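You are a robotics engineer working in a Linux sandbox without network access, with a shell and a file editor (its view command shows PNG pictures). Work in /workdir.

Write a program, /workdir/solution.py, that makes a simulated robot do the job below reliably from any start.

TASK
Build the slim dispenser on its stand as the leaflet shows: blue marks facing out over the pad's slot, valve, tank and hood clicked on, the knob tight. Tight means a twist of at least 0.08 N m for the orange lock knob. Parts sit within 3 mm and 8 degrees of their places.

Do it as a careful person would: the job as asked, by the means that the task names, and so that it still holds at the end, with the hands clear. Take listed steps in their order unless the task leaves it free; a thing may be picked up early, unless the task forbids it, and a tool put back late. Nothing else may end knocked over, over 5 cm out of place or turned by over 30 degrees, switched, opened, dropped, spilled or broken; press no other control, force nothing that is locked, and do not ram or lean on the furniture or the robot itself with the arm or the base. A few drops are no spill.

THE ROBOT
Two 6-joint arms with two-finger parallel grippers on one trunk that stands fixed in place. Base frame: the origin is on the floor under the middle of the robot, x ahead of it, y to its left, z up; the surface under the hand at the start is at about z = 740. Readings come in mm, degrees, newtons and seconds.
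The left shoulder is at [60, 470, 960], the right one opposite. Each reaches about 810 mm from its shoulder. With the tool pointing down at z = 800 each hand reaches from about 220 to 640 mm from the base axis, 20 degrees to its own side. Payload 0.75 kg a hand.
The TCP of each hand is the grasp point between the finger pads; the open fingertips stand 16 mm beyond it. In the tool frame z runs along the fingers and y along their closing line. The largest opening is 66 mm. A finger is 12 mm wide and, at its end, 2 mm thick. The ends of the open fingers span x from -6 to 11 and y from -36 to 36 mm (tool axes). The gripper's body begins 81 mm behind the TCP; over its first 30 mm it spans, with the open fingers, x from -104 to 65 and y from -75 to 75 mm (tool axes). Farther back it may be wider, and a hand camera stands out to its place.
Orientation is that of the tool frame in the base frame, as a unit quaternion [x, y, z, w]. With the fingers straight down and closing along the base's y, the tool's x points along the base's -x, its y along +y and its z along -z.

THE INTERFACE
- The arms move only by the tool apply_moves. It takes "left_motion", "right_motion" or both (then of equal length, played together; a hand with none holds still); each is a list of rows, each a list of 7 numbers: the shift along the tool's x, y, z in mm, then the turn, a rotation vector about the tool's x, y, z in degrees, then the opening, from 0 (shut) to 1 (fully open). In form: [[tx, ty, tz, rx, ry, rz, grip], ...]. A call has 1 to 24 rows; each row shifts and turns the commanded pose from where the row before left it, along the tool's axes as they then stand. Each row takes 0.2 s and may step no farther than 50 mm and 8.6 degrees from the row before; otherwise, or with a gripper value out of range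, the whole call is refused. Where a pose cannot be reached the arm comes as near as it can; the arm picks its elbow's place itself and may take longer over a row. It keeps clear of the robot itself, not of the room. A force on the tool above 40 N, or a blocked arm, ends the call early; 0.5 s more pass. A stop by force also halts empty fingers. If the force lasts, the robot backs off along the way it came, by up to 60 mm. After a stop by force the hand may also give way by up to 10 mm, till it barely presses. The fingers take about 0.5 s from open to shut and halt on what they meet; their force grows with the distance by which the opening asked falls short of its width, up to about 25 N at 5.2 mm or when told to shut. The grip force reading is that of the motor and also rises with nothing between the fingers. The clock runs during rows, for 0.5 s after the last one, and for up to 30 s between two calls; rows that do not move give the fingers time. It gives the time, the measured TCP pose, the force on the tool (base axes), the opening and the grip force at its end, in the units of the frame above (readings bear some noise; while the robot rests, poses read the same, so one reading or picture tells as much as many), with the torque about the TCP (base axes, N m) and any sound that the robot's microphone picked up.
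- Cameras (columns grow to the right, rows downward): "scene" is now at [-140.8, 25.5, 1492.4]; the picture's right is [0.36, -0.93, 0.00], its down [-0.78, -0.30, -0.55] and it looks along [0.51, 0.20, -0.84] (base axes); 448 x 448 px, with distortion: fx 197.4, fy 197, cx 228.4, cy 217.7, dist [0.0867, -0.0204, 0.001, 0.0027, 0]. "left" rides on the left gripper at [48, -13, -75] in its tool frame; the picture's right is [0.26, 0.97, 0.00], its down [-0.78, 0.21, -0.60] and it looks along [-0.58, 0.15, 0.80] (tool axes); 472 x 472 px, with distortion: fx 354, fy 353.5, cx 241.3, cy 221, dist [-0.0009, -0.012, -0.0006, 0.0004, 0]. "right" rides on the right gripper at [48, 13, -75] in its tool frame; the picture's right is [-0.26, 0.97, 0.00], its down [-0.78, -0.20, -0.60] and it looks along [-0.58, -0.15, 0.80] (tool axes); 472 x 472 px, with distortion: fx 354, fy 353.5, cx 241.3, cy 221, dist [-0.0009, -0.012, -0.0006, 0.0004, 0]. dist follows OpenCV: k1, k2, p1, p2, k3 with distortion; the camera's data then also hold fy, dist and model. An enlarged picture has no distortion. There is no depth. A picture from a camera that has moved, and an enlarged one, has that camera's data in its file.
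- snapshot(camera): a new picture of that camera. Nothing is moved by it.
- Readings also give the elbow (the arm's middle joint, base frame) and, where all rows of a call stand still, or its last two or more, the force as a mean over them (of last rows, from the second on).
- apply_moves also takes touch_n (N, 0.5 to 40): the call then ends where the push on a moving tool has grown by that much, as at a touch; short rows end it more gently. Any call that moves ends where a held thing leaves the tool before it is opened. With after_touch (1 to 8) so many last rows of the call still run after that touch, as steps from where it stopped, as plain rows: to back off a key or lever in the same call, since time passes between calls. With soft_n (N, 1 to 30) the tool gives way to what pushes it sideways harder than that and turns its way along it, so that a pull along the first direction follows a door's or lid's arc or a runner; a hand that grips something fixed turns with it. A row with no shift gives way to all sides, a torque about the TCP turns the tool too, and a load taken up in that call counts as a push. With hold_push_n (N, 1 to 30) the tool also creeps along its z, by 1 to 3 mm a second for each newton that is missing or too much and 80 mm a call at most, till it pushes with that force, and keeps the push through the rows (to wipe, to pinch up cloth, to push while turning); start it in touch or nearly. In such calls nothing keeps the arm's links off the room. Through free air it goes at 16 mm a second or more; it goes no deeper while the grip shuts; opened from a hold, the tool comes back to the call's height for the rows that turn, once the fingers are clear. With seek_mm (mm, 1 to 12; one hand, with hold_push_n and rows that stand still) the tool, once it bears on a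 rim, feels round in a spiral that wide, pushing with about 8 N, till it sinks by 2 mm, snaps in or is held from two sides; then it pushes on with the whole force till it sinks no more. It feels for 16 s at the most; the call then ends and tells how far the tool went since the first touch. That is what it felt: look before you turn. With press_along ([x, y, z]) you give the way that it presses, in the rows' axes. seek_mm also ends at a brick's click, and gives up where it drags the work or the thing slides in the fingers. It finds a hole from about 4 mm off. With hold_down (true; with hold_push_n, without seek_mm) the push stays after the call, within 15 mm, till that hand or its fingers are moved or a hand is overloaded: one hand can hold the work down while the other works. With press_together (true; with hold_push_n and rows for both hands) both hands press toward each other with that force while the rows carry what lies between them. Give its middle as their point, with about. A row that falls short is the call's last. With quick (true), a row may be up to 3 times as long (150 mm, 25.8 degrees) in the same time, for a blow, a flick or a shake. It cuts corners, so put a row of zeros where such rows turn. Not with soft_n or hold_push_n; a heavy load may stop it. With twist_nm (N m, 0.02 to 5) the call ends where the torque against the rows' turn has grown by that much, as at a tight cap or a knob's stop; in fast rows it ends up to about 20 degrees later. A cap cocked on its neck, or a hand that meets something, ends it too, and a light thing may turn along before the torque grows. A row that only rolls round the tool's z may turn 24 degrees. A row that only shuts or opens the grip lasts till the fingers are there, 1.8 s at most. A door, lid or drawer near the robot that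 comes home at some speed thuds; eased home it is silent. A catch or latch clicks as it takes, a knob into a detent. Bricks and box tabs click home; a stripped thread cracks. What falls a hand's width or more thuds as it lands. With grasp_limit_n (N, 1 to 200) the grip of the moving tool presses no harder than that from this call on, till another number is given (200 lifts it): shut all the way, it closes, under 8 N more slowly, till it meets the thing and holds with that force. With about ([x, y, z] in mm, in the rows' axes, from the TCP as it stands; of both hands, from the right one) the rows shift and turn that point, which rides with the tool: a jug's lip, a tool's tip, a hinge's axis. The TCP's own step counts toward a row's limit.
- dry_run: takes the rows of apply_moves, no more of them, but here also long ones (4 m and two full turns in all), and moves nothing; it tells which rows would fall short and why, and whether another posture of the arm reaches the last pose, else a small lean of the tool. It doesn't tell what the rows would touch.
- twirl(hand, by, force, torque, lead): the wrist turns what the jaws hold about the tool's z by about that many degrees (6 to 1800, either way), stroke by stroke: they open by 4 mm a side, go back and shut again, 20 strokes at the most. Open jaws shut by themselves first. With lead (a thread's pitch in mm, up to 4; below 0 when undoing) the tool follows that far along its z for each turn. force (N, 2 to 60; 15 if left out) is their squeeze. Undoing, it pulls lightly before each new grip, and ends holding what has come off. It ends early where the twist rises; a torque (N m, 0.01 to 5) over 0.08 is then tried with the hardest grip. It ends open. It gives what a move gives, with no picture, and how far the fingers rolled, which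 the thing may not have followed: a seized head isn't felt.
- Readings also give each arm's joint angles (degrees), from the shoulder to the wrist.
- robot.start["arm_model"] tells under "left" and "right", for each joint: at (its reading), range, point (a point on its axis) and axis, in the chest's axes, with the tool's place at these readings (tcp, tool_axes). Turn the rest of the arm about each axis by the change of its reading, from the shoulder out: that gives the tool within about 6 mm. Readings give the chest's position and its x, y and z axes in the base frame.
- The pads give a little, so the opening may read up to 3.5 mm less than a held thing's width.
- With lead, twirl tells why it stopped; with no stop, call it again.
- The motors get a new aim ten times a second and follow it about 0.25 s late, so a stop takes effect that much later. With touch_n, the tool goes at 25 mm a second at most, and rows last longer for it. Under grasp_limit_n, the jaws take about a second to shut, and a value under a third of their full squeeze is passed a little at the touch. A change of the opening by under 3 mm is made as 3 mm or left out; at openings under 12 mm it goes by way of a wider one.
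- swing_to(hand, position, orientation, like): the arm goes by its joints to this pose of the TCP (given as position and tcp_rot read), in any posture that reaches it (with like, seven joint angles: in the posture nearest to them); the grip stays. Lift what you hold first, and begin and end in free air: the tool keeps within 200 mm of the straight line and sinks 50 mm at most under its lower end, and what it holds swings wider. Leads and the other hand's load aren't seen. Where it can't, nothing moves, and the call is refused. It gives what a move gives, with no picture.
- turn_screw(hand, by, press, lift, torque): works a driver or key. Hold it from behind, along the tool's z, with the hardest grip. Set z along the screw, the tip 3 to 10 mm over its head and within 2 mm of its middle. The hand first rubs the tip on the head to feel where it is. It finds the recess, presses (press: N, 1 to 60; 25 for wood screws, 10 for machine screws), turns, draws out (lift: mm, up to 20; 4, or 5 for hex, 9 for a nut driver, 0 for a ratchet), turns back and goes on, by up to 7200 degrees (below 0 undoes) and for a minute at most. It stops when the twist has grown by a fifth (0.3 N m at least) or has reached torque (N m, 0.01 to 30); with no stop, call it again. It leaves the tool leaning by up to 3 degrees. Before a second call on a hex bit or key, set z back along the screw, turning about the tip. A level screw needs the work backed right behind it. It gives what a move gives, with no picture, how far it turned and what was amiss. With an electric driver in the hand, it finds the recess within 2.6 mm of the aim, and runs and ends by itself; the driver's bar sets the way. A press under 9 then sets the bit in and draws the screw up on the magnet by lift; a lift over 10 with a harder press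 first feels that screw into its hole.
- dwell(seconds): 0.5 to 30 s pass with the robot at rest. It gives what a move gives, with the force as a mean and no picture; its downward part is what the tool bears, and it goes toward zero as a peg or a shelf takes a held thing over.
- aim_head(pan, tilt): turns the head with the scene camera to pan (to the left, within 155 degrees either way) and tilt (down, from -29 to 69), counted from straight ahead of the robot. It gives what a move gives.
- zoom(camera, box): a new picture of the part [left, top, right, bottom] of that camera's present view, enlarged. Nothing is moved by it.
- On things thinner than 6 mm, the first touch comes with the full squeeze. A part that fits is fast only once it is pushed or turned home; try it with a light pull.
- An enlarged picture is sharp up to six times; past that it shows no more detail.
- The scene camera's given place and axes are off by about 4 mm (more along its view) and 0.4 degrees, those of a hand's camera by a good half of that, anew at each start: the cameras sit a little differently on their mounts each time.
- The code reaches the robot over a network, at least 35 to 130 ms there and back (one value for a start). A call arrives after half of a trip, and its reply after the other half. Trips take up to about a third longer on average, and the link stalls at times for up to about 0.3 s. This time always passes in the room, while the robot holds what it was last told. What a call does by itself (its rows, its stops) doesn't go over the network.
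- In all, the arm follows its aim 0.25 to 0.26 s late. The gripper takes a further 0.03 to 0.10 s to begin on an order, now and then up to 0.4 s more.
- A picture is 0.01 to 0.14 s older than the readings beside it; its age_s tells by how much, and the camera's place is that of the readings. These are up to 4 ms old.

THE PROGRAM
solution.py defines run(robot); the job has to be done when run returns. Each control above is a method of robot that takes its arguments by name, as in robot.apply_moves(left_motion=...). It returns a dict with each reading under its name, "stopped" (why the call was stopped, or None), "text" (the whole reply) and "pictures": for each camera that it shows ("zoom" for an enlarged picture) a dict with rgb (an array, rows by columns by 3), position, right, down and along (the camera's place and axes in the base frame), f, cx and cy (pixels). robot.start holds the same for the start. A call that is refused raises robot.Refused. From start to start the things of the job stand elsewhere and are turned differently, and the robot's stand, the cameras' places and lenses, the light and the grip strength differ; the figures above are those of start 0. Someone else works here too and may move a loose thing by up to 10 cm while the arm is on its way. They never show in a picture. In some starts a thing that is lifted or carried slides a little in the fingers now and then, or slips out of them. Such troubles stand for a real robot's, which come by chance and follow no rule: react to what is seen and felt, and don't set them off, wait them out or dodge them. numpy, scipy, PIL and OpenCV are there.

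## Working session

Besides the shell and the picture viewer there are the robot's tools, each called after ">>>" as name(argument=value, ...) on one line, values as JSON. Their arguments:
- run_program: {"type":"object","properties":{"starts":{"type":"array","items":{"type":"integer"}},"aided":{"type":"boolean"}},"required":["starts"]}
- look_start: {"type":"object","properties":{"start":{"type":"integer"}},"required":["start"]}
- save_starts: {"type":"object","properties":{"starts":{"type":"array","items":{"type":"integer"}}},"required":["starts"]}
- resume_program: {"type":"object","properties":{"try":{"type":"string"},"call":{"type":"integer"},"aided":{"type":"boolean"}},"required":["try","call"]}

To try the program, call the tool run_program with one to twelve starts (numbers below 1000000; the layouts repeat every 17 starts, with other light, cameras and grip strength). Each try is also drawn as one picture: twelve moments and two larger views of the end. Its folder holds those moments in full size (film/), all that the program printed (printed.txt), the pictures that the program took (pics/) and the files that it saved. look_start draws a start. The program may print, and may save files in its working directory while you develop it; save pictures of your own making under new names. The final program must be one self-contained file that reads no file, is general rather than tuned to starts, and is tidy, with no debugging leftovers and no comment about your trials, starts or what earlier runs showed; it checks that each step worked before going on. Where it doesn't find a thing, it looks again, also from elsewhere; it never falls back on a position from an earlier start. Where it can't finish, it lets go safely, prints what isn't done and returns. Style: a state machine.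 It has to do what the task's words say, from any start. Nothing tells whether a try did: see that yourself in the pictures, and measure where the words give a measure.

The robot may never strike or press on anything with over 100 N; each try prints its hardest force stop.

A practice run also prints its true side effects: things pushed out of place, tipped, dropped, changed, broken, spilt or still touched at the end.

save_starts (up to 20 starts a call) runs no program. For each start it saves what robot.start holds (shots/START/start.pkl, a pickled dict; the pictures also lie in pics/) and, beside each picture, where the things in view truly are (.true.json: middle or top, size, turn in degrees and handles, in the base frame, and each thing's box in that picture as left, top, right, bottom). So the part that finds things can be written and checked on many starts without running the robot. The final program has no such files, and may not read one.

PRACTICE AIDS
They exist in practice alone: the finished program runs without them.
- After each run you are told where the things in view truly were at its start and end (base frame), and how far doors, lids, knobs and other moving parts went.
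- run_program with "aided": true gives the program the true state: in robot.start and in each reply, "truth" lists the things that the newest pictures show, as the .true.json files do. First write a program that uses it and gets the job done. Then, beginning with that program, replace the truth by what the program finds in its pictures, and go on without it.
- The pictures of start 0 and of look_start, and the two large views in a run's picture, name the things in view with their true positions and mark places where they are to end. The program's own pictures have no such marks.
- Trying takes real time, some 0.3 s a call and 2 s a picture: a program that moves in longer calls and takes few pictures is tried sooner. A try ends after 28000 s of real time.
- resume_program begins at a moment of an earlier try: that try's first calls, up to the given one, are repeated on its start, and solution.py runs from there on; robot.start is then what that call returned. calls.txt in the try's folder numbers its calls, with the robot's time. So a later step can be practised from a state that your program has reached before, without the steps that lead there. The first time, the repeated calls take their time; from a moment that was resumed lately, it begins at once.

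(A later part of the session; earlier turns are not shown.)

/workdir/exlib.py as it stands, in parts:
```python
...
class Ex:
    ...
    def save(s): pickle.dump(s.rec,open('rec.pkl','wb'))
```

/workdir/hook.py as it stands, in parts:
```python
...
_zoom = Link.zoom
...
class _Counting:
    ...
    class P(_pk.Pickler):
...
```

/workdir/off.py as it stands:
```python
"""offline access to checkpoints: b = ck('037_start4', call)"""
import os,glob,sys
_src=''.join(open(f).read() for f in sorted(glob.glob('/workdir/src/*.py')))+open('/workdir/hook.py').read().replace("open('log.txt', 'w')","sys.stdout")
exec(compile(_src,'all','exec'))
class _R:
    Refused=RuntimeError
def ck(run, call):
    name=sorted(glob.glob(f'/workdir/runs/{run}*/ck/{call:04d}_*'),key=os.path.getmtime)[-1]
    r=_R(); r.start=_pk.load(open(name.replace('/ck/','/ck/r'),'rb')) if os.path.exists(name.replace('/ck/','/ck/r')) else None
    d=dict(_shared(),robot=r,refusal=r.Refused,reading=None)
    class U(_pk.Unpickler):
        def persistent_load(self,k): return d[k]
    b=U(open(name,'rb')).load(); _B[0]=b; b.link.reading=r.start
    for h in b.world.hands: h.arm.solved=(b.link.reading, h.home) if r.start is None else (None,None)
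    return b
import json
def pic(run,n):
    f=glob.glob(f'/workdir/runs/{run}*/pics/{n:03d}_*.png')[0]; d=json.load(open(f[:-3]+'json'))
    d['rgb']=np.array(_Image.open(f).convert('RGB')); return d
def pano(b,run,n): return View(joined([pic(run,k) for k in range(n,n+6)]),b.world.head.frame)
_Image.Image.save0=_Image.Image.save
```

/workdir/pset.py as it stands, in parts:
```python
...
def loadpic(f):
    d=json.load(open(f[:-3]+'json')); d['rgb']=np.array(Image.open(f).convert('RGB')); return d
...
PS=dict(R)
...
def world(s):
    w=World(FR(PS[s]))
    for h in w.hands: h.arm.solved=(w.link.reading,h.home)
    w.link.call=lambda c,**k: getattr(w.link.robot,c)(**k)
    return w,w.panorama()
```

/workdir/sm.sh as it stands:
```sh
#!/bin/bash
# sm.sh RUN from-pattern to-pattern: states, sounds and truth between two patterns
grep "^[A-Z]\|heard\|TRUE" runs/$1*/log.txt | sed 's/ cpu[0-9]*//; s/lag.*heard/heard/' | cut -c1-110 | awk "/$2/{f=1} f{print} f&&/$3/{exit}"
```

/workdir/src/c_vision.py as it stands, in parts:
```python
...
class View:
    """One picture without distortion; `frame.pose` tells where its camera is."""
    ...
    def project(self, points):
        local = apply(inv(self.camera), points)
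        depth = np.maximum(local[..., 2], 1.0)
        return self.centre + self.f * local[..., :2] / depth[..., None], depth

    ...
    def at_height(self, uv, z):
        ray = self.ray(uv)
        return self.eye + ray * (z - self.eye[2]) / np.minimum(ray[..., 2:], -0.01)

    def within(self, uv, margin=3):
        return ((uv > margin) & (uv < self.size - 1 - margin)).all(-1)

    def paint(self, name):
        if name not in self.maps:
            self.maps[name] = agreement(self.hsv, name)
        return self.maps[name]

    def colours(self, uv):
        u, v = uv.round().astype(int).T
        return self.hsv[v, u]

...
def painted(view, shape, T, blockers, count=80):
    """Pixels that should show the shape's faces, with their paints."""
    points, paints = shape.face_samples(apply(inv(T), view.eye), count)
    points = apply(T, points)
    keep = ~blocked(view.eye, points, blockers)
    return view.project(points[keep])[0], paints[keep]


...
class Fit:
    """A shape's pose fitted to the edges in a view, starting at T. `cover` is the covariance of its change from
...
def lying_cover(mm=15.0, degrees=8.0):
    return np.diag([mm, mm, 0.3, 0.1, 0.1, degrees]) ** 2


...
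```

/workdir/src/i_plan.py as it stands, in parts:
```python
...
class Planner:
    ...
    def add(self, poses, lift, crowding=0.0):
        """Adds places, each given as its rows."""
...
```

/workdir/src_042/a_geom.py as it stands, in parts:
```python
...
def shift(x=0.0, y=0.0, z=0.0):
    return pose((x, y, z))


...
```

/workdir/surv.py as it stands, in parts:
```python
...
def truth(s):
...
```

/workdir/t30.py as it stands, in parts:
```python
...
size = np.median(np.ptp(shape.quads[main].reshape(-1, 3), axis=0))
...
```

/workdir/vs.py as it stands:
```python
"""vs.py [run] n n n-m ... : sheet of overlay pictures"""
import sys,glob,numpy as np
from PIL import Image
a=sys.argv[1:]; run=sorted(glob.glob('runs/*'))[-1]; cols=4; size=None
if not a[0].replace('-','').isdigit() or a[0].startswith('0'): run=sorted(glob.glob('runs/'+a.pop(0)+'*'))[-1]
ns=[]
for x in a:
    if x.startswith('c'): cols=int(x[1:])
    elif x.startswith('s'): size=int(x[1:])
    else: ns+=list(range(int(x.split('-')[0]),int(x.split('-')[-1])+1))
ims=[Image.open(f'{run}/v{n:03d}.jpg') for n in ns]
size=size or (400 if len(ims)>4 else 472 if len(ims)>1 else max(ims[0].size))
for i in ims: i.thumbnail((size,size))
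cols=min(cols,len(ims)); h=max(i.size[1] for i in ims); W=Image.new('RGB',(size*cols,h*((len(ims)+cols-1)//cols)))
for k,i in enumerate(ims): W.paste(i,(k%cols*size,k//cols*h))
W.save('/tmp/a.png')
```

```bash
cd /workdir && for f in runs/0[345]*/log.txt; do grep -H "^APPROACH tank [a-z]* 3 " $f | cut -c1-90; done | head -20; echo; for f in runs/04[4-9]*/log.txt runs/052*/log.txt runs/058*/log.txt; do awk '/^APPROACH tank/{g=$4" "$5} /^SET_DOWN tank/{print FILENAME, g, last} /tank s=.*inhand/{last=substr($0,index($0,"inhand"))}' $f; done | sed 's/runs.//; s/.log.txt//' | cut -c1-90
```

```text
runs/042_start10/log.txt:APPROACH tank left 3 35 9.3 aside[ 64.5 278.   28.5] cpu69 #230
runs/046_start44/log.txt:APPROACH tank left 3 35 9.3 aside[ 64.2 278.2  28.7] cpu42 #226
runs/046_start46/log.txt:APPROACH tank left 3 35 9.3 aside[-103.7  241.1   27.8] cpu32 #19
runs/047_start47/log.txt:APPROACH tank left 3 45 12.8 aside[-30.6 263.5  28.2] cpu53 #217
runs/058_start61/log.txt:APPROACH tank left 3 35 9.3 aside[ 64.3 278.2  28.1] cpu48 #222
runs/058_start63/log.txt:APPROACH tank left 3 35 13.3 aside[-110.3   56.    28.1] cpu40 #1
runs/058_start64/log.txt:APPROACH tank left 3 45 12.8 aside[ -0.3 298.5  27.7] cpu39 #197

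046_start38 59 55 inhand[-0.1 -0.   0.4] [-0.3  0.2 -0.2]
046_start44 3 35 inhand[-0.1  0.1  0.2] [-0.1  1.1 -0.2]
046_start44 59 35 inhand[0.2 0.  0.2] [-0.2  0.3 -0.2]
046_start46 3 35 inhand[-0.1  0.2  0.9] [-0.4 -1.1  0. ]
046_start46 59 35 inhand[1.9 0.1 1.6] [-0.3  4.  -0.9]
047_start47 3 45 inhand[ 0. -0. -0.] [ 0. -0. -0.]
047_start48 59 20 inhand[-0.2 -0.1 -0.3] [ 0.5 -0.6  0.3]
047_start49 59 35 inhand[ 0.2 -0.1 -0.1] [-0.3 -0.5  0.1]
052_start52 59 35 inhand[ 0.3 -0.1 -0.1] [ 0.1 -0.4  0.2]
052_start53 59 35 inhand[ 0.  -0.2  0.1] [ 0.2 -0.4  0.6]
052_start54 59 20 inhand[-0.1 -0.   0.6] [ 0.1 -4.4 -0.4]
052_start55 59 35 inhand[ 0.1 -0.1  0. ] [ 0.  -0.4  0.4]
058_start57 59 20 inhand[ 0.5 -0.1  0.5] [0.8 0.5 0.3]
058_start61 3 35 inhand[0.1 0.  0.1] [-0.   0.4 -0.2]
058_start61 59 35 inhand[ 0.4 -0.2  0. ] [ 0.3 -0.1  0.6]
058_start63 3 35 inhand[-0. -0. -0.] [ 0.  0. -0.]
058_start64 3 45 inhand[-0.1 -0.  -0.2] [-0.1  0.   0. ]
058_start65 59 20 inhand[-0.1 -0.1  0.1] [ 0.4 -3.7  0. ]
058_start66 59 35 inhand[0.  0.  0.2] [-0.2 -0.5  0. ]
058_start68 59 20 inhand[-0.1  0.1 -0.4] [0.1 0.3 0.1]
```

```bash
cd /workdir && grep "tank s=" runs/059_start63/log.txt | cut -c1-170; python vs.py 058_start63 78-81 c4 s310 && cp /tmp/a.png /tmp/b.png && python vs.py 059_start63 1-4 c4 s310 && python -c "
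from PIL import Image
a,b=Image.open('/tmp/b.png'),Image.open('/tmp/a.png'); c=Image.new('RGB',(a.width,a.height*2)); c.paste(a,(0,0)); c.paste(b,(0,a.height)); c.save('/tmp/a.png')"; cat runs/04[4-9]*/log.txt runs/052*/log.txt runs/058*/log.txt | grep "None [a-z]* s=.*inhand" | cut -c1-60 | head -20
```

```text
      1 None tank s=0.17 p=0.98 v=0.24 d=[-0.   0.  -0.2  0.   0.1 -0.1] (rematched)  at[491.2 182.  918.4] inhand[-0. -0. -0.] [ 0. -0. -0.]
      2 None tank s=0.20 p=0.98 v=0.24 d=[-0.2 -0.   0.1  0.2  0.1 -0. ] (rematched)  at[ 466.8  183.7 1030.7] inhand[-0. -0. -0.] [ 0. -0. -0.]
      3 None tank s=0.21 p=1.00 v=0.24 d=[ 0.3 -0.1 -0.1  0.1  0.1 -0.2] (rematched)  at[438.1 139.9 953.1] inhand[-0. -0. -0.] [ 0. -0. -0.]
      4 None tank s=0.20 p=1.00 v=0.24 d=[ 0.5  0.   0.5  0.2 -0.4 -0. ] (rematched)  at[438.  140.2 951.8] inhand[-0. -0. -0.] [ 0. -0. -0.]
      5 None tank s=0.19 p=1.00 v=0.24 d=[ 0.5 -0.   0.   0.1 -0.1 -0.1] (rematched)  at[438.3 139.7 951.1] inhand[-0. -0. -0.] [ 0. -0. -0.]
      6 None tank s=0.21 p=1.00 v=0.24 d=[ 0.3  0.   0.3  0.3 -0.2  0. ] (rematched)  at[438.2 139.9 950.1] inhand[-0. -0. -0.] [ 0. -0. -0.]
      87 None tank s=0.23 p=0.88 v=0.40 d=[-1.2 -0.2  2.  -2
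      81 None tank s=0.23 p=1.00 v=0.24 d=[-0.1 -0.2  0.2 -0
      123 None pad s=0.55 p=0.97 v=0.46 d=[ 0.4 -0.1  0.1 -0
      142 None pad s=0.49 p=0.88 v=0.49 d=[ 0.1 -0.  -0.4  0
      167 None pad s=0.48 p=0.84 v=0.49 d=[ 1.5 -0.  -0.3 -0
      170 None pad s=0.33 p=0.89 v=0.50 d=[ 0.6 -0.1 -0.1  0
```

View /tmp/a.png

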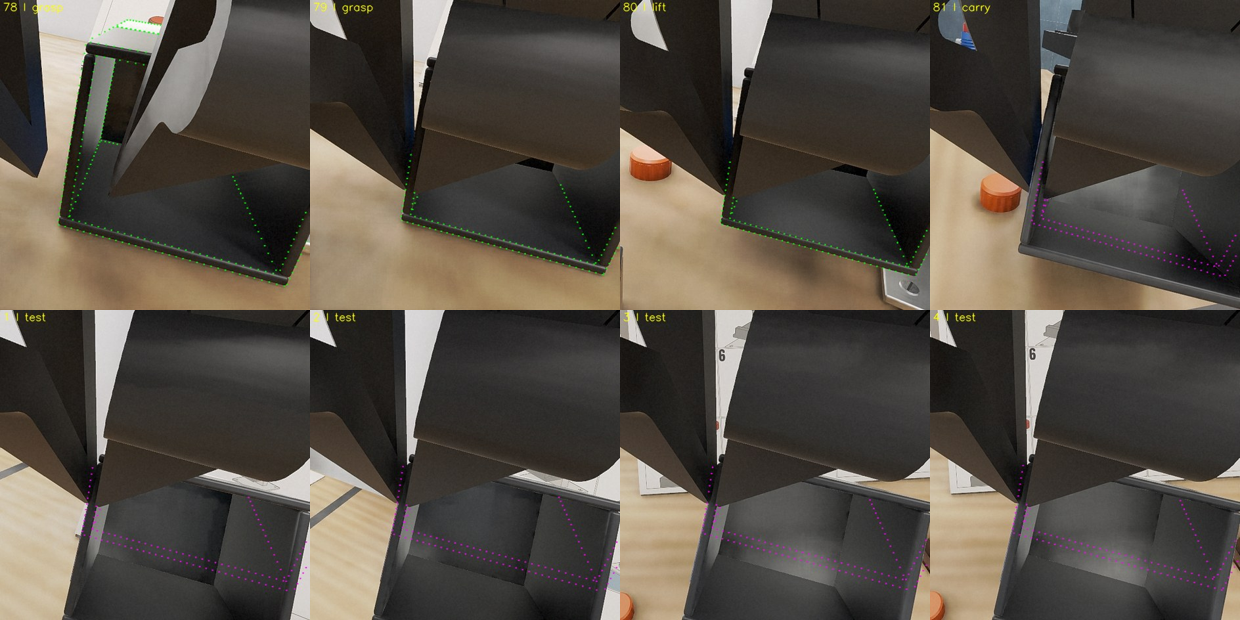

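```bash
cd /workdir && for s in 60 65 68; do echo == $s; grep "^\(RELEASE\|PRESS\|VERIFY\|INSERT\|APPROACH\) pad" runs/058_start$s/log.txt | cut -c1-60 | tr '\n' ';' | sed 's/cpu[0-9]*//g' | cut -c1-900; echo; done; echo; grep -h "^VERIFY pad" -A8 runs/058*/log.txt | grep "pad s=" | sed 's/d=.*\]  seat/seat/' | cut -c1-100 | head -40
```

```text
== 60
APPROACH pad right 46 45 1.8 seat  #331;INSERT pad [ 0.3 17.7  0.6] 3 1  #361;RELEASE pad [ 0.2 -0.1  0.7] 3 1  #377;VERIFY pad [ 0.2 -0.1  0.7] 3 1  #379;PRESS pad [0.2 4.5 0.2] 3 1  #381;PRESS pad [0.8 4.6 0.2] 3 1  #390;PRESS pad [1.  4.6 0.1] 3 1  #396;PRESS pad [1.  4.6 0.1] 3 1  #402;APPROACH pad left 46 45 2.3 seat  #408;INSERT pad [ 0.3 19.7  0.5] 3 1  #440;RELEASE pad [ 0.4 -0.2  1. ] 3 1  #456;VERIFY pad [ 0.4 -0.2  1. ] 3 1  #458;PRESS pad [0.2 4.4 0.3] 3 1  #460;PRESS pad [0.1 4.4 0.3] 3 1  #469;PRESS pad [0.1 4.3 0.3] 3 1  #475;PRESS pad [0.1 4.3 0.3] 3 1  #481;APPROACH pad right 46 55 3.0 seat  #487;INSERT pad [ 1.  18.5  0.9] 3 1  #522;RELEASE pad [0.7 0.2 1.2] 3 1  #536;VERIFY pad [0.7 0.2 1.2] 3 1  #538;PRESS pad [0.7 4.  0.6] 3 1  #540;PRESS pad [0.6 3.9 0.6] 3 1  #549;

== 65
APPROACH pad right 46 45 1.8 seat  #288;INSERT pad [ 0.1 17.7  0.8] 2 0  #321;INSERT pad [ 0.5 11.7  2. ] 2 0  #329;RELEASE pad [0.3 0.3 1.6] 2 0  #337;VERIFY pad [0.3 0.3 1.6] 2 0  #339;PRESS pad [0.6 0.4 4.9] 2 0  #341;PRESS pad [0.6 0.4 4.9] 2 0  #349;PRESS pad [0.6 0.4 4.9] 2 0  #355;PRESS pad [0.6 0.4 4.9] 2 0  #361;APPROACH pad left 46 50 2.2 seat  #367;INSERT pad [ 0.3 20.9  0.4] 2 0  #400;INSERT pad [ 1.6 13.7  2. ] 2 0  #409;RELEASE pad [0.6 0.4 1.3] 2 0  #420;VERIFY pad [0.6 0.4 1.3] 2 0  #422;

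== 68
APPROACH pad left 46 55 3.1 seat  #356;INSERT pad [ 0.6 20.2  0.8] 2 0  #388;RELEASE pad [1.7 1.5 0.7] 2 0  #402;VERIFY pad [1.7 1.5 0.7] 2 0  #404;PRESS pad [1.4 4.  2.9] 2 0  #406;PRESS pad [1.5 3.9 2.9] 2 0  #415;PRESS pad [1.5 3.9 2.8] 2 0  #421;PRESS pad [1.5 3.9 2.8] 2 0  #427;APPROACH pad left 46 45 2.5 seat  #433;INSERT pad [ 0.2 20.6  0.6] 2 0  #465;INSERT pad [2.6 2.7 2.7] 2 0  #480;RELEASE pad [3.1 2.6 2.7] 2 0  #487;VERIFY pad [3.1 2.6 2.7] 2 0  #489;


      139 True pad s=0.94 p=1.00 v=0.73 seat[-1.3 -0.   0.5] [-0.   0.4 -0.2]
      140 True pad s=0.78 p=0.95 v=0.77 seat[0.1 0.1 0.1] [0.2 0.2 0.4]
      129 True pad s=0.94 p=1.00 v=0.81 seat[-0.7 -0.8  2. ] [ 0.1  0.6 -0.1]
      130 True pad s=0.83 p=0.95 v=0.76 seat[ 0.1 -0.4  0.1] [0.1 0.4 0.2]
      128 True pad s=0.95 p=1.00 v=0.80 seat[-1.2 -0.3  0.2] [0.1 0.8 0.1]
      129 True pad s=0.88 p=1.00 v=0.77 seat[ 0.9 -0.1 -0.1] [ 0.2  0.4 -1.7]
      142 True pad s=0.93 p=0.98 v=0.74 seat[ 0.1 -0.2  4.5] [-0.2 -0.   0. ]
      143 None pad s=0.55 p=1.00 v=0.38 seat[ 0.1 -0.2  4.5] [-0.2 -0.   0. ]
      168 True pad s=0.94 p=0.91 v=0.81 seat[ 0.1 -0.1  4.6] [0.1 0.  1.1]
      169 True pad s=0.64 p=0.93 v=0.78 seat[ 0.1 -0.2  4.4] [-0.   0.1  0.3]
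      194 True pad s=0.94 p=1.00 v=0.65 seat[-1.   0.7  4.2] [-0.1  0.5 -0.3]
      195 True pad s=0.69 p=0.98 v=0.83 seat[-0.1  0.7  4. ] [-0.1  0.2 -0.5]
      149 True pad s=0.91 p=0.97 v=0.81 seat[-0.3  0.6  0.9] [-0.  -0.2 -0.5]
      150 True pad s=0.71 p=0.97 v=0.75 seat[0.1 0.6 0.2] [-0.  -0.  -0.6]
      121 True pad s=0.95 p=1.00 v=0.59 seat[-1.3  0.7  0. ] [0.  0.9 0. ]
      122 True pad s=0.87 p=0.98 v=0.75 seat[-0.2  0.6 -0.1] [-0.1  0.4  0.3]
      124 True pad s=0.93 p=1.00 v=0.81 seat[-0.9 -0.2  3.9] [-0.3 -0.4 -0.7]
      125 False pad s=0.53 p=0.86 v=0.77 seat[-0.9 -0.2  3.9] [-0.3 -0.4 -0.7]
      126 True pad s=0.94 p=0.98 v=0.80 seat[ 0.8 -0.5  0.5] [ 0.1 -4.6  0. ]
      127 True pad s=0.82 p=1.00 v=0.71 seat[ 0.3 -0.5  0.4] [ 0.1 -4.9 -0.1]
      157 True pad s=0.94 p=1.00 v=0.81 seat[-0.7  0.3  0.5] [-0.   0.4 -0.7]
      158 True pad s=0.85 p=0.84 v=0.70 seat[-0.2 -0.1  0.1] [ 0.3  0.3 -0.4]
      128 True pad s=0.95 p=1.00 v=0.81 seat[-0.3  0.8  0.6] [ 0.1  0.6 -0.6]
      129 True pad s=0.88 p=1.00 v=0.71 seat[-0.2 -0.1  0.3] [ 0.1  0.2 -1. ]
      159 True pad s=0.94 p=1.00 v=0.81 seat[-0.7  1.2  0.5] [ 0.   0.3 -0.7]
      160 True pad s=0.92 p=1.00 v=0.77 seat[-0.2  0.5  0.2] [-0.1  0.3 -0.9]
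      143 True pad s=0.94 p=1.00 v=0.70 seat[-1.7 -0.2  4.2] [-0.1  0.7 -0.5]
      144 True pad s=0.62 p=0.98 v=0.80 seat[-1.4 -0.2  4. ] [-0.3  0.6 -2.8]
      171 True pad s=0.78 p=1.00 v=0.73 seat[-1.6 -0.3  0.5] [-0.1 -1.  -1.4]
      172 True pad s=0.80 p=0.99 v=0.75 seat[-1.  -0.3 -0.2] [ 0.  -0.2 -3.1]
```

```bash
cd /workdir && awk '/^RELEASE pad/{f=1} f{print} /^RECOVER/{if(f)exit}' runs/058_start60/log.txt | sed 's/lag.*F\[/F[/' | cut -c1-150; python vs.py 058_start60 141 142 143 144 168 169 c3 s420
```

```text
RELEASE pad [ 0.2 -0.1  0.7] 3 1 cpu74 #377
  t421 r1 at[413.8  51.5 836.9] F[-0.1  1.  -0.7] w58.8    
  t424 r8 at[375.2  48.7 887.3] F[ 1.6  5.6 -1.3] w58.8    
VERIFY pad [ 0.2 -0.1  0.7] 3 1 cpu74 #379
      142 True tank s=0.73 p=1.00 v=0.34 d=[ 0.6  0.4 -4.7  0.3 -0.2  0.5]  seat[-0.  -0.2 -0.1] [0.  0.  0.2]
      142 True pad s=0.93 p=0.98 v=0.74 d=[-0.4  0.1  4.9 -0.7 -0.6  0.1]  seat[ 0.1 -0.2  4.5] [-0.2 -0.   0. ]
      142 None stand 
      143 True stand s=0.74 p=1.00 v=0.29 d=[-0.  -0.2  0.1 -0.  -0.   0. ] 
      143 True tank s=0.84 p=0.95 v=0.26 d=[-0.2  0.1  0.  -0.1 -0.   0.1]  seat[-0.  -0.2 -0.1] [0.  0.  0.3]
      143 None pad s=0.55 p=1.00 v=0.38 d=[ 0.2  0.1 -0.2 -0.  -0.1 -0. ]  seat[ 0.1 -0.2  4.5] [-0.2 -0.   0. ]
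PRESS pad [0.2 4.5 0.2] 3 1 cpu75 #381
SETBACK no hand can get at the top of the pad
RECOVER cpu75 #381
```

View /tmp/a.png

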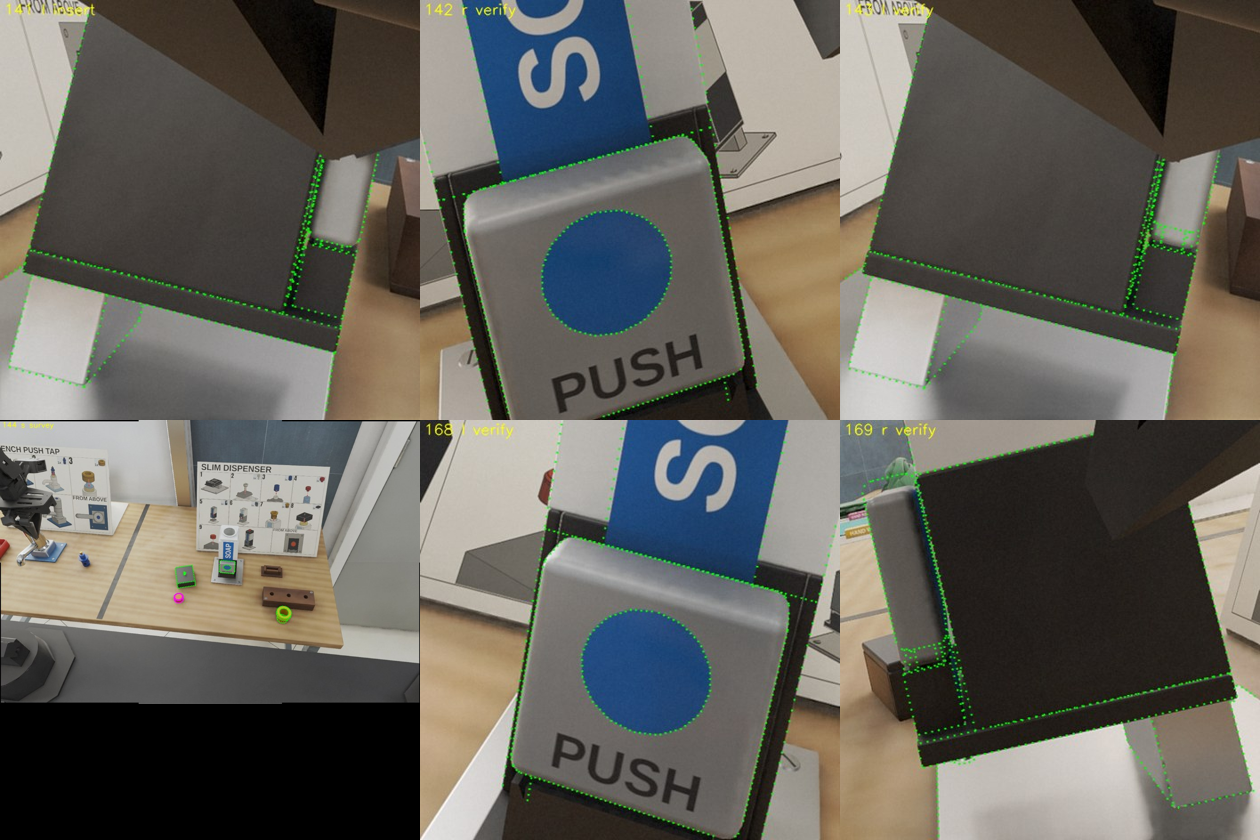

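```bash
cd /workdir && ./sm.sh 058_start59 "^APPROACH hood" "^SCOUT" | grep -v "^ALIGN\|^INSERT" | head -50; grep "knob" runs/058_start59/log.txt | grep -v "^[A-Z]" | cut -c1-130 | awk 'NR<=14 || NR%12==0' | head -30
```

```text
APPROACH hood left 56 25 0.0 seat #421
GRASP #424
   TRUE  hood(461, 191, 757, 0)
LIFT #433
   TRUE  hood(460, 191, 790, 0)
CARRY #435
   TRUE  hood(422, 90, 983, 1)
   TRUE  hood(422, 91, 983, 1)
   TRUE  hood(422, 90, 983, 1)
   TRUE  hood(421, 91, 972, 1)
   TRUE  hood(420, 88, 960, 1)
   TRUE  hood(420, 88, 959, 1)
   TRUE  hood(419, 88, 952, 1)
   TRUE  hood(419, 89, 951, 1)
   TRUE  hood(420, 88, 947, 1)
   TRUE  hood(420, 89, 941, 1)
   TRUE  hood(422, 89, 949, 1)
   TRUE  hood(421, 88, 950, 1)
   TRUE  hood(420, 88, 950, 1)
   TRUE  hood(420, 88, 949, 1)
   TRUE  hood(420, 87, 941, 0)
   TRUE  hood(421, 89, 949, 1)
   TRUE  hood(419, 87, 947, 1)
   TRUE  hood(421, 88, 941, 1)
   TRUE  hood(420, 87, 950, 1)
   TRUE  hood(419, 87, 946, 1)
   TRUE  hood(421, 88, 941, 1)
   TRUE  hood(420, 87, 950, 0)
   TRUE  hood(420, 88, 953, 1)
   TRUE  hood(420, 88, 953, 2)
   TRUE  hood(419, 87, 947, 1)
   TRUE  hood(420, 87, 942, 1)
   TRUE  hood(420, 89, 947, 2)
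   TRUE  hood(420, 87, 949, 2)
   TRUE  hood(421, 87, 941, 0)
CLICK hood [2.  2.7 2.5] 3 1 #573
RELEASE hood [2.3 2.7 2.7] 3 1 #577
VERIFY hood [2.3 2.7 2.7] 3 1 #579
   TRUE  hood(420, 86, 939, 6)
PRESS hood [0.4 1.2 3.6] 3 1 #581
SETBACK the hood is not on its seat
RECOVER #585
SURVEY #585
PLAN #592
APPROACH hood left 56 25 0.0 seat #592
GRASP #595
LIFT #604
   TRUE  hood(423, 86, 978, 6)
CARRY #606
   TRUE  hood(423, 91, 990, 3)
   TRUE  valve(325, -150, 776, 0) body(292, 76, 768, 90) hood(461, 192, 757, 0) knob(400, 227, 747, 0, -161)
      seek knob False (np.float32(0.3), array([392.1, 223.5, 753.3]), array([-1. , -0.3,  0. ]))
      seek knob False (np.float32(0.32), array([391.9, 223.2, 754.4]), array([-0.9, -0.4,  0.2]))
      seek knob False None
      seek knob False None
      seek knob False None
      seek knob False None
      seek knob False None
      seek knob False None
      seek knob False None
      seek knob False (np.float32(0.22), array([391.5, 223. , 747. ]), array([-0.,  0., -1.]))
      seek knob False (np.float32(0.21), array([390.9, 223. , 747. ]), array([ 0.,  0., -1.]))
      seek knob False (np.float32(0.2), array([390.4, 223.3, 747. ]), array([ 0.,  0., -1.]))
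      seek knob False (0.0, array([ 347.9, -135.8,  753.3]), array([0.9, 0.4, 0. ]))
      seek knob False None
      seek knob False None
      seek knob False None
      seek knob False None
      seek knob False None
      seek knob False None
```

```bash
cd /workdir && grep -n "^SCOUT" runs/058_start59/log.txt | head -2; grep -n "seek knob" runs/058_start59/log.txt | cut -d: -f1 | head -12 | tr '\n' ' '; n=$(grep -n "^SCOUT" runs/058_start59/log.txt | head -1 | cut -d: -f1); sed -n "$((n-6)),$((n+32))p" runs/058_start59/log.txt | grep -v "^  t" | cut -c1-130; ls runs/058_start59/pics | head -12 | tr '\n' ' '
```

```text
1314:SCOUT cpu145 #750
1354:SCOUT cpu149 #788
24 25 115 221 355 380 478 585 679 1012 1153 1313 SURVEY cpu143 #742
      stock pad 0.77 0.97
      stock hood 0.98 0.81
      seek knob False (np.float32(0.2), array([390.4, 223.3, 747. ]), array([ 0.,  0., -1.]))
SCOUT cpu145 #750
      285 None stand 
      seek knob False (0.0, array([ 347.9, -135.8,  753.3]), array([0.9, 0.4, 0. ]))
      seek knob False None
      288 None stand 
      seek knob False None
      290 True stand s=0.70 p=0.94 v=0.36 d=[-1.6 -2.7  0.2 -0.7  0.2 -0.1] 
      seek knob False None
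      seek knob False None
      293 None stand 
      seek knob False None
      seek knob False None
000_left.json 000_left.png 000_right.json 000_right.png 000_scene.json 000_scene.png 002_zoom.json 002_zoom.png 004_zoom.json 004_zoom.png 006_zoom.json 006_zoom.png 
```

```bash
cd /workdir && cat > t37.py <<'E'
from off import *
b=ck('058_start59',742); w=b.world
import re
ns=sorted(int(os.path.basename(f)[:3]) for f in glob.glob('runs/058_start59/pics/*_zoom.png'))
print([n for n in ns if 735<n<790])
v=pano(b,'058_start59',[n for n in ns if n>742][0])
uv=v.project(np.array([400,227,747.]))[0].round().astype(int); print(uv)
c=v.rgb[uv[1]-40:uv[1]+40,uv[0]-40:uv[0]+40]
_Image.fromarray(cv2.resize(c,None,fx=5,fy=5,interpolation=cv2.INTER_CUBIC)).save('/tmp/b.png')
print(v.hsv[uv[1]-12:uv[1]+14:4,uv[0]+2].round(2).tolist())
E
python t37.py; python vs.py 058_start59 284 286 289 291 292 294 c3 s400;  python -c "
from PIL import Image
a,b=Image.open('/tmp/a.png'),Image.open('/tmp/b.png'); a.paste(b.resize((260,260)),(0,240)); a.save('/tmp/a.png')"
```

```text
[736, 737, 739, 740, 742, 743, 745, 746, 748, 749, 752, 753, 760, 761, 762, 765, 766, 768, 769, 775, 776, 777, 782, 783, 784]Traceback (most recent call last):
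  File "/workdir/t37.py", line 6, in <module>
    v=pano(b,'058_start59',[n for n in ns if n>742][0])
  File "/workdir/off.py", line 20, in pano
    def pano(b,run,n): return View(joined([pic(run,k) for k in range(n,n+6)]),b.world.head.frame)
                                           ~~~^^^^^^^
  File "/workdir/off.py", line 18, in pic
    f=glob.glob(f'/workdir/runs/{run}*/pics/{n:03d}_*.png')[0]; d=json.load(open(f[:-3]+'json'))
      ~~~~~~~~~~~~~~~~~~~~~~~~~~~~~~~~~~~~~~~~~~~~~~~~~~~~~^^^
IndexError: list index out of range
```

View /tmp/a.png

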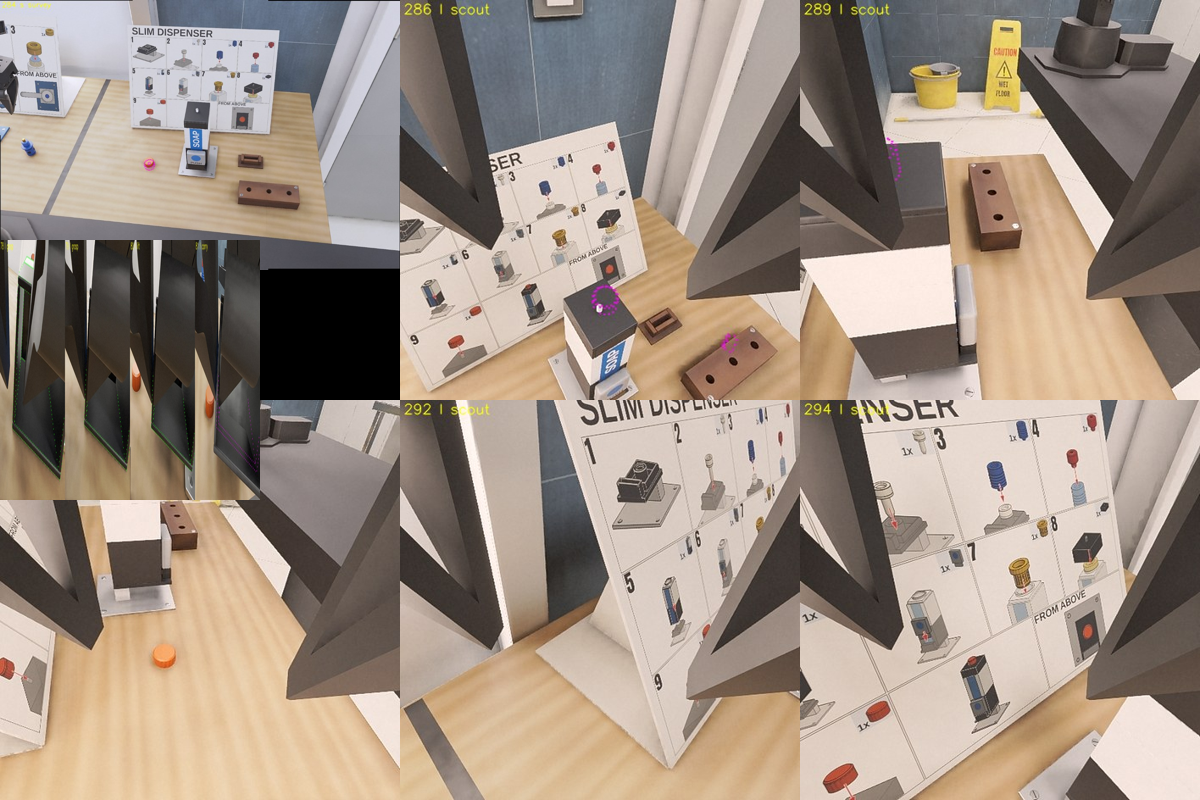

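```bash
cd /workdir && cat pset.py | head -40; cat t35.py
```

```text
"""all first panoramas: PS[start] = (robot-like, )"""
from surv import *
import json,time
from PIL import Image
def loadpic(f):
    d=json.load(open(f[:-3]+'json')); d['rgb']=np.array(Image.open(f).convert('RGB')); return d
class FR:
    def __init__(s,r): s.r=r; s.start=r['start']; s.k=0
    def aim_head(s,**k): return s.start
    def snapshot(s,**k): return dict(s.start,pictures=dict(scene=s.r['scene']))
    def zoom(s,**k): s.k+=1; return dict(pictures=dict(zoom=s.r['tiles'][(s.k-1)%6]))
PS=dict(R)
for d in sorted(glob.glob('runs/*')):
    s=int(d.split('start')[1]); fs=sorted(glob.glob(d+'/pics/0[01]*_scene.png'))
    if s in PS or int(d[5:8])<30 or len(fs)<2: continue
    n=int(fs[1].split('/')[-1][:3])
    PS[s]=dict(start=R[17+s%17]['start'],scene=loadpic(fs[1]),tiles=[loadpic(f'{d}/pics/{k:03d}_zoom.png') for k in range(n+1,n+7)])
def world(s):
    w=World(FR(PS[s]))
    for h in w.hands: h.arm.solved=(w.link.reading,h.home)
    w.link.call=lambda c,**k: getattr(w.link.robot,c)(**k)
    return w,w.panorama()
from pset import *
adopt=World.adopt; SC={}
def ad(self,view,thing,fit,*a):
    r=adopt(self,view,thing,fit,*a)
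    if fit: SC[thing.name]=merit(fit)
    return r
World.adopt=ad
for s in sorted(PS)[int(sys.argv[1])::2]:
    w,v=world(s); t=time.time(); SC.clear(); w.search(v,list(PARTS)); tr=truth(s); out=[]
    off=w.stand.pose[:3,3]-tr['stand'][:3,3]
    for k,T in tr.items():
        th=w.things[k]
        if not th.found: out.append(k+':LOST'); continue
        e=np.linalg.norm(th.middle-apply(T,th.shape.middle)-off); a=angle(th.pose[:3,2],T[:3,2]); y=0 if th.kind.turns is None else wrap(heading(th.pose[:3,0])-heading(T[:3,0]),360/len(th.kind.turns))
        if e>6 or a>6 or abs(y)>5: out.append(f'{k}:{e:.0f},{a:.0f},{y:.0f}')
    print(s,s%17,f'{time.time()-t:.0f}s',*out,*[f'{k}={x:.2f}' for k,x in SC.items() if x<0.67],end=' || ')
```

```bash
cd /workdir && cat > t38.py <<'E'
from pset import *
rows=[]
for s in sorted(PS):
    w,v=world(s); tr=truth(s); out={}
    wood=np.median(v.hsv[v.paint('wood')>0.7],axis=0); out['wood']=wood
    for k in ('knob','valve','strainer','pump','rack','hood','nozzle','pad'):
        kind=w.things[k].kind
        # align by a local search on edges only
        best=None
        for dx,dy in product((-9,-3,3,9),repeat=2):
            f=Fit(v,kind.shape,shift(dx,dy)@tr[k],lying_cover(6,2),reaches=(5,3,2))
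            if best is None or f.edges*(f.paint+.3)>best.edges*(best.paint+.3): best=f
        uv,p=painted(v,kind.shape,best.pose,())
        uv=uv[(p==kind.main)&v.within(uv)]
        out[k]=np.median(v.colours(uv),axis=0) if len(uv) else np.full(3,np.nan)
    rows.append((s,out))
pickle.dump(rows,open('colours.pkl','wb'))
rows.sort(key=lambda r:r[1]['wood'][2])
for s,o in rows[:4]+rows[4:-9:6]+rows[-9:]:
    print(s,*[f"{k[:4]} {x[0]:.0f},{x[1]:.2f},{x[2]:.2f}" for k,x in o.items() if k not in ('pump','nozzle')],sep=' | ')
for k in rows[0][1]:
    a=np.array([o[k] for s,o in rows]); print(k,'min',np.nanmin(a,0).round(2).tolist(),'max',np.nanmax(a,0).round(2).tolist())
E
sed -i 's/^from pset/import pickle\nfrom pset/' t38.py; time python t38.py 2>&1 | sed 's/\([0-9]\.[0-9][0-9]\)[0-9]*/\1/g'
```

```text
49 | wood 38,0.44,0.53 | knob 19,0.84,0.71 | valv 4,0.74,0.27 | stra 42,0.87,0.44 | rack 23,0.49,0.27 | hood 204,0.14,0.14 | pad 197,0.21,0.28
32 | wood 37,0.50,0.58 | knob 20,0.77,0.77 | valv 3,0.85,0.55 | stra 42,0.89,0.58 | rack 23,0.63,0.26 | hood 148,0.04,0.22 | pad 44,0.13,0.35
51 | wood 38,0.40,0.58 | knob 20,0.85,0.76 | valv 1,0.78,0.54 | stra 47,0.86,0.59 | rack 21,0.49,0.28 | hood 209,0.18,0.20 | pad 207,0.12,0.46
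50 | wood 36,0.36,0.58 | knob 21,0.77,0.72 | valv 1,0.81,0.48 | stra 44,0.87,0.56 | rack 20,0.51,0.25 | hood 197,0.04,0.37 | pad 213,0.10,0.38
29 | wood 40,0.42,0.59 | knob 21,0.71,0.78 | valv 2,0.81,0.52 | stra 45,0.85,0.57 | rack 23,0.53,0.26 | hood 178,0.08,0.25 | pad 104,0.08,0.39
48 | wood 37,0.40,0.62 | knob 22,0.69,0.79 | valv 2,0.82,0.55 | stra 45,0.86,0.59 | rack 24,0.53,0.27 | hood 167,0.05,0.30 | pad 167,0.07,0.41
59 | wood 33,0.36,0.64 | knob 22,0.46,0.84 | valv 1,0.77,0.65 | stra 46,0.79,0.67 | rack 15,0.47,0.37 | hood 264,0.07,0.33 | pad 231,0.11,0.53
30 | wood 35,0.46,0.65 | knob 20,0.87,0.78 | valv 3,0.81,0.61 | stra 44,0.86,0.64 | rack 20,0.58,0.33 | hood 190,0.04,0.21 | pad 29,0.09,0.46
67 | wood 40,0.36,0.67 | knob 25,0.78,0.80 | valv 2,0.79,0.57 | stra 47,0.85,0.63 | rack 22,0.52,0.33 | hood 99,0.05,0.38 | pad 151,0.08,0.47
31 | wood 36,0.47,0.69 | knob 23,0.79,0.85 | valv 3,0.82,0.64 | stra 43,0.89,0.68 | rack 21,0.61,0.34 | hood 51,0.04,0.25 | pad 35,0.13,0.47
45 | wood 34,0.42,0.72 | knob 21,0.81,0.84 | valv 3,0.80,0.65 | stra 41,0.90,0.58 | rack 20,0.58,0.36 | hood 217,0.09,0.31 | pad 25,0.09,0.50
44 | wood 41,0.32,0.73 | knob 30,0.73,0.84 | valv 4,0.75,0.69 | stra 48,0.85,0.70 | rack 23,0.56,0.45 | hood 200,0.10,0.42 | pad 58,0.05,0.56
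28 | wood 37,0.36,0.74 | knob 28,0.75,0.83 | valv 3,0.78,0.66 | stra 44,0.89,0.65 | rack 20,0.60,0.40 | hood 39,0.12,0.48 | pad 32,0.10,0.51
46 | wood 37,0.37,0.74 | knob 27,0.79,0.87 | valv 3,0.79,0.64 | stra 47,0.85,0.71 | rack 21,0.56,0.39 | hood 205,0.08,0.28 | pad 65,0.03,0.57
65 | wood 38,0.35,0.74 | knob 26,0.39,0.89 | valv 3,0.72,0.71 | stra 46,0.82,0.73 | rack 21,0.56,0.40 | hood 163,0.03,0.60 | pad 40,0.07,0.54
47 | wood 39,0.30,0.74 | knob 27,0.79,0.83 | valv 3,0.73,0.66 | stra 50,0.78,0.74 | rack 22,0.53,0.44 | hood 210,0.15,0.36 | pad 157,0.08,0.55
23 | wood 34,0.47,0.77 | knob 26,0.86,0.89 | valv 4,0.80,0.71 | stra 41,0.91,0.67 | rack 20,0.63,0.45 | hood 27,0.12,0.26 | pad 30,0.16,0.59
18 | wood 36,0.40,0.77 | knob 26,0.75,0.88 | valv 4,0.77,0.71 | stra 43,0.89,0.64 | rack 21,0.60,0.40 | hood 45,0.07,0.44 | pad 35,0.11,0.57
55 | wood 39,0.34,0.78 | knob 27,0.68,0.90 | valv 3,0.78,0.68 | stra 47,0.85,0.73 | rack 22,0.55,0.43 | hood 164,0.05,0.31 | pad 47,0.08,0.58
53 | wood 35,0.34,0.82 | knob 23,0.76,0.96 | valv 2,0.79,0.69 | stra 44,0.88,0.69 | rack 21,0.53,0.40 | hood 216,0.13,0.52 | pad 42,0.07,0.56
wood min [32.56, 0.28, 0.52] max [42.81, 0.5, 0.81]
knob min [18.67, 0.38, 0.70] max [29.55, 0.87, 0.95]
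valve min [1.04, 0.72, 0.27] max [4.25, 0.85, 0.70]
strainer min [39.45, 0.77, 0.43] max [49.70, 0.92, 0.74]
pump min [213.32, 0.70, 0.43] max [221.47, 0.81, 0.72]
rack min [15.27, 0.46, 0.23] max [24.36, 0.62, 0.44]
hood min [24.07, 0.01, 0.14] max [264.48, 0.18, 0.60]
nozzle min [29.77, 0.01, 0.43] max [236.92, 0.23, 0.88]
pad min [21.95, 0.02, 0.28] max [231.27, 0.28, 0.58]
real	0m54.834s
user	0m55.244s
sys	0m0.612s
```

```bash
cd /workdir && cat > t39.py <<'E'
from pset import *
out=[]
seen=set()
for f in sorted(glob.glob('runs/*/pics/000_*.png')+glob.glob('shots/*/pics/000_*.png')):
    key=(f.split('/')[1].split('start')[-1],f[-9:])
    if key in seen: continue
    seen.add(key)
    v=View(loadpic(f)); h=v.hsv
    uv=np.stack(np.meshgrid(np.arange(v.size[0]),np.arange(v.size[1])),-1).astype(float); P=v.at_height(uv,740)
    m=(h[...,0]>15)&(h[...,0]<55)&(h[...,1]>.2)&(h[...,1]<.68)&(h[...,2]>.35)&(P[...,0]>300)&(P[...,0]<600)&(P[...,1]>-200)&(P[...,1]<400)
    if m.sum()>1500: out.append((np.median(h[m][:,0]),np.percentile(h[m][:,0],10),np.median(h[m][:,1]),np.median(h[m][:,2]),key))
out.sort(); print(len(out))
for o in out[:8]+out[-3:]: print(*[f'{x:.2f}' for x in o[:4]],o[4])
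a=np.array([o[:4] for o in out]); print(a.min(0),a.max(0))
for n in range(750,790):
    fs=glob.glob(f'runs/058_start59/pics/{n:03d}_zoom.png')
E
python t39.py; python - <<'E'
from pset import *
im=np.array(Image.open('runs/058_start59/v291.jpg')); print(im.shape)
lin=(255*(im/255.)**(1/0.75)).astype(np.uint8); h=cv2.cvtColor(lin.astype(np.float32)/255,cv2.COLOR_RGB2HSV)
s=im.shape[0]/400
print([ [round(float(x),2) for x in h[int(y*s),int(164*s)]] for y in (235,249,253,257,261,264,280)])
E
```

```text
180
27.76 21.67 0.57 0.61 ('0', 'right.png')
29.30 25.85 0.46 0.69 ('59', '_left.png')
30.09 25.49 0.60 0.57 ('12', 'right.png')
30.99 28.37 0.55 0.48 ('38', 'scene.png')
31.10 29.21 0.50 0.44 ('49', 'right.png')
31.18 28.98 0.50 0.68 ('19', 'right.png')
31.18 28.15 0.53 0.48 ('60', 'right.png')
31.30 26.73 0.53 0.57 ('45', 'right.png')
40.97 37.92 0.33 0.58 ('10', 'scene.png')
42.02 39.05 0.40 0.54 ('10', 'right.png')
42.45 39.16 0.43 0.56 ('6', 'scene.png')
[27.76 19.5   0.3   0.44] [42.45 39.16  0.6   0.84]
(472, 472, 3)
[[31.01, 0.43, 0.82], [24.77, 0.69, 0.98], [24.51, 0.67, 0.96], [24.77, 0.69, 0.98], [27.66, 0.65, 1.0], [17.23, 0.91, 0.84], [30.99, 0.42, 0.85]]
```

```bash
cd /workdir && n=$(grep -n "SETBACK the left arm" runs/058_start59/log.txt | head -1 | cut -d: -f1); sed -n "$((n-34)),$((n+8))p" runs/058_start59/log.txt | sed 's/inhand.*//; s/d=\[[^]]*\]//' | cut -c1-150
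```

```text
CLICK hood [2.  2.1 0.2] 3 1 cpu129 #639
  t669 l4 at[417.5  92.2 942.7] lag[ -6.9   3.7 -24.3   1.9   3.3   0.5] F[ 1.5  0.2 17. ] w54.9    
  t671 l4 at[417.6  92.2 941.9] lag[-10.9   5.6 -35.4   2.8   4.5   0.8] F[ 1.8 -0.7 21.1] w55.0    
  t672 l4 at[415.8  93.4 931.4] lag[-13.    6.3 -37.5   3.    4.7   0.7] F[ 1.8 -0.7 21.6] w54.9    
  t674 l4 at[415.8  93.  931.7] lag[ 1.6 -0.8  3.8 -0.4 -0.2  0. ] F[-0.8 -0.8  2.5] w54.9    
RELEASE hood [ 1.8 -9.3  1.9] 3 1 cpu129 #643
  t675 l1 at[415.9  92.8 931.9] lag[ 1.5 -0.6  3.6 -0.2 -0.2  0. ] F[ 0.  -1.2 -0.2] w65.9    
  t677 l8 at[393.5  91.6 995.4] lag[-1.7 -3.6 13.7 -1.2 -0.5 -0.8] F[ 0.1 -0.6 -2.4] w65.9    
VERIFY hood [ 1.8 -9.3  1.9] 3 1 cpu129 #645
   TRUE  hood(420, 86, 939, 6)
      244 True hood s=0.65 p=1.00 v=0.93   seat[ 1.5 -2.7  0.1] [  0.3  -4.1 179.9]
      244 None tank  seat[1.1 3.6 1.7] [ 1.3 -0.1 -0.3]
      244 None stand 
      245 True hood s=0.73 p=1.00 v=0.91   seat[ 1.1 -1.   1.9] [  0.   -4.6 179.7]
      245 None tank  seat[1.2 3.7 1.7] [ 1.4 -0.1 -0.3]
      245 None stand 
PRESS hood [1.3 0.3 1.6] 3 1 cpu129 #647
  t682 r14 at[ 299.1 -474.1 1053.7] lag[-1.9 -4.6  2.5 -1.1  0.  -0.6] F[2.1 0.1 1.7] w66.0    
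  t683 l1 at[393.1  90.7 999.8] lag[-1.3 -2.7  9.3 -0.9 -0.6 -0.7] F[-0.5 -0.3 -0.5] w39.9    
  t685 l9 at[ 421.3   85.6 1006.2] lag[ 2.6  0.1 -0.   0.2  0.2  0.1] F[-3.6  3.2 -2.3] w39.9    
      246 True hood s=0.66 p=0.98 v=0.86   seat[ 0.2 -1.6  3.2] [ -1.   -4.3 179.7]
      246 None tank  seat[1.1 3.7 1.8] [ 1.4 -0.1 -0.3]
      246 None stand 
  t687 l5 at[420.3  85.  975.8] lag[ 1.   2.7  8.6 -0.5 -0.6  0.6] F[ 3.1 -4.4  1.9] w39.9    
      247 True hood s=0.74 p=0.99 v=0.82   seat[ 0.8 -1.4  2.6] [ -1.3  -4.6 179.7]
      247 True tank s=0.75 p=1.00 v=0.13   seat[2.  4.1 1.6] [ 1.5 -0.  -0.1]
      247 None stand 
  t689 l3 at[421.8  86.8 966.5] lag[ 0.8  2.4  9.  -0.5 -0.6  0.2] F[ 3.7 -3.1  0.7] w39.9    
  t690 l1 at[421.7  86.8 965.3] lag[-2.  -0.4  8.2 -0.3 -0.5  0.2] F[ 5.1 -4.1  0.7] w39.9    
  t690 l1 at[421.6  86.5 965.2] lag[-2.1 -0.5  6.5 -0.1 -0.4  0.1] F[ 3.3 -4.   2. ] w39.8    
  t691 l1 at[421.4  86.2 965.4] lag[-2.1 -0.2  5.1 -0.1 -0.4  0.1] F[ 1.8 -4.5  3.9] w39.8    
  t693 l4 at[419.5  86.9 964.4] lag[  1.5   2.8 -15.2   1.3   1.3   0.4] F[-2.1  0.2  9. ] w39.6    
  t694 l4 at[417.2  86.2 963.4] lag[  1.2   5.3 -23.9   2.1   2.2   0.4] F[-1.2  2.2 11.5] w39.6    
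  t695 l4 at[415.6  85.  964.1] lag[ -0.4   6.9 -34.1   3.1   3.2   0.1] F[ 2.7 -2.   1.6] w39.9   stopped in row 4 (left hand): the force on the tool
SETBACK the left arm was stopped: stopped in row 4 (left hand): the force on the tool passed its limit at 40 N (the readings are from after the stop);
RECOVER cpu131 #660
  t696 l1 at[414.   83.4 964.6] lag[ 1.6  1.6 -0.5  0.4 -0.4  0.1] F[ 0.8 -2.4  2.2] w54.0    
  t698 l6 at[ 412.7   84.  1022. ] lag[ 0.9 -2.9 -2.5  0.1 -0.2 -0.3] F[-4.6  3.7 -0.7] w54.0    
SURVEY cpu131 #662
  t702 l15 at[ 289.4  466.7 1049.7] lag[-0.9 -0.8  1.2  1.4 -0.1  0.2] F[ 1.2 -0.5  1.2] w54.0    
   TRUE  hood(420, 86, 938, 6)
      stock pad 0.77 0.97
      248 True hood s=0.86 p=0.99 v=1.00   seat[-0.3 -3.7  4.3] [ -0.6  -5.4 179.6]
```

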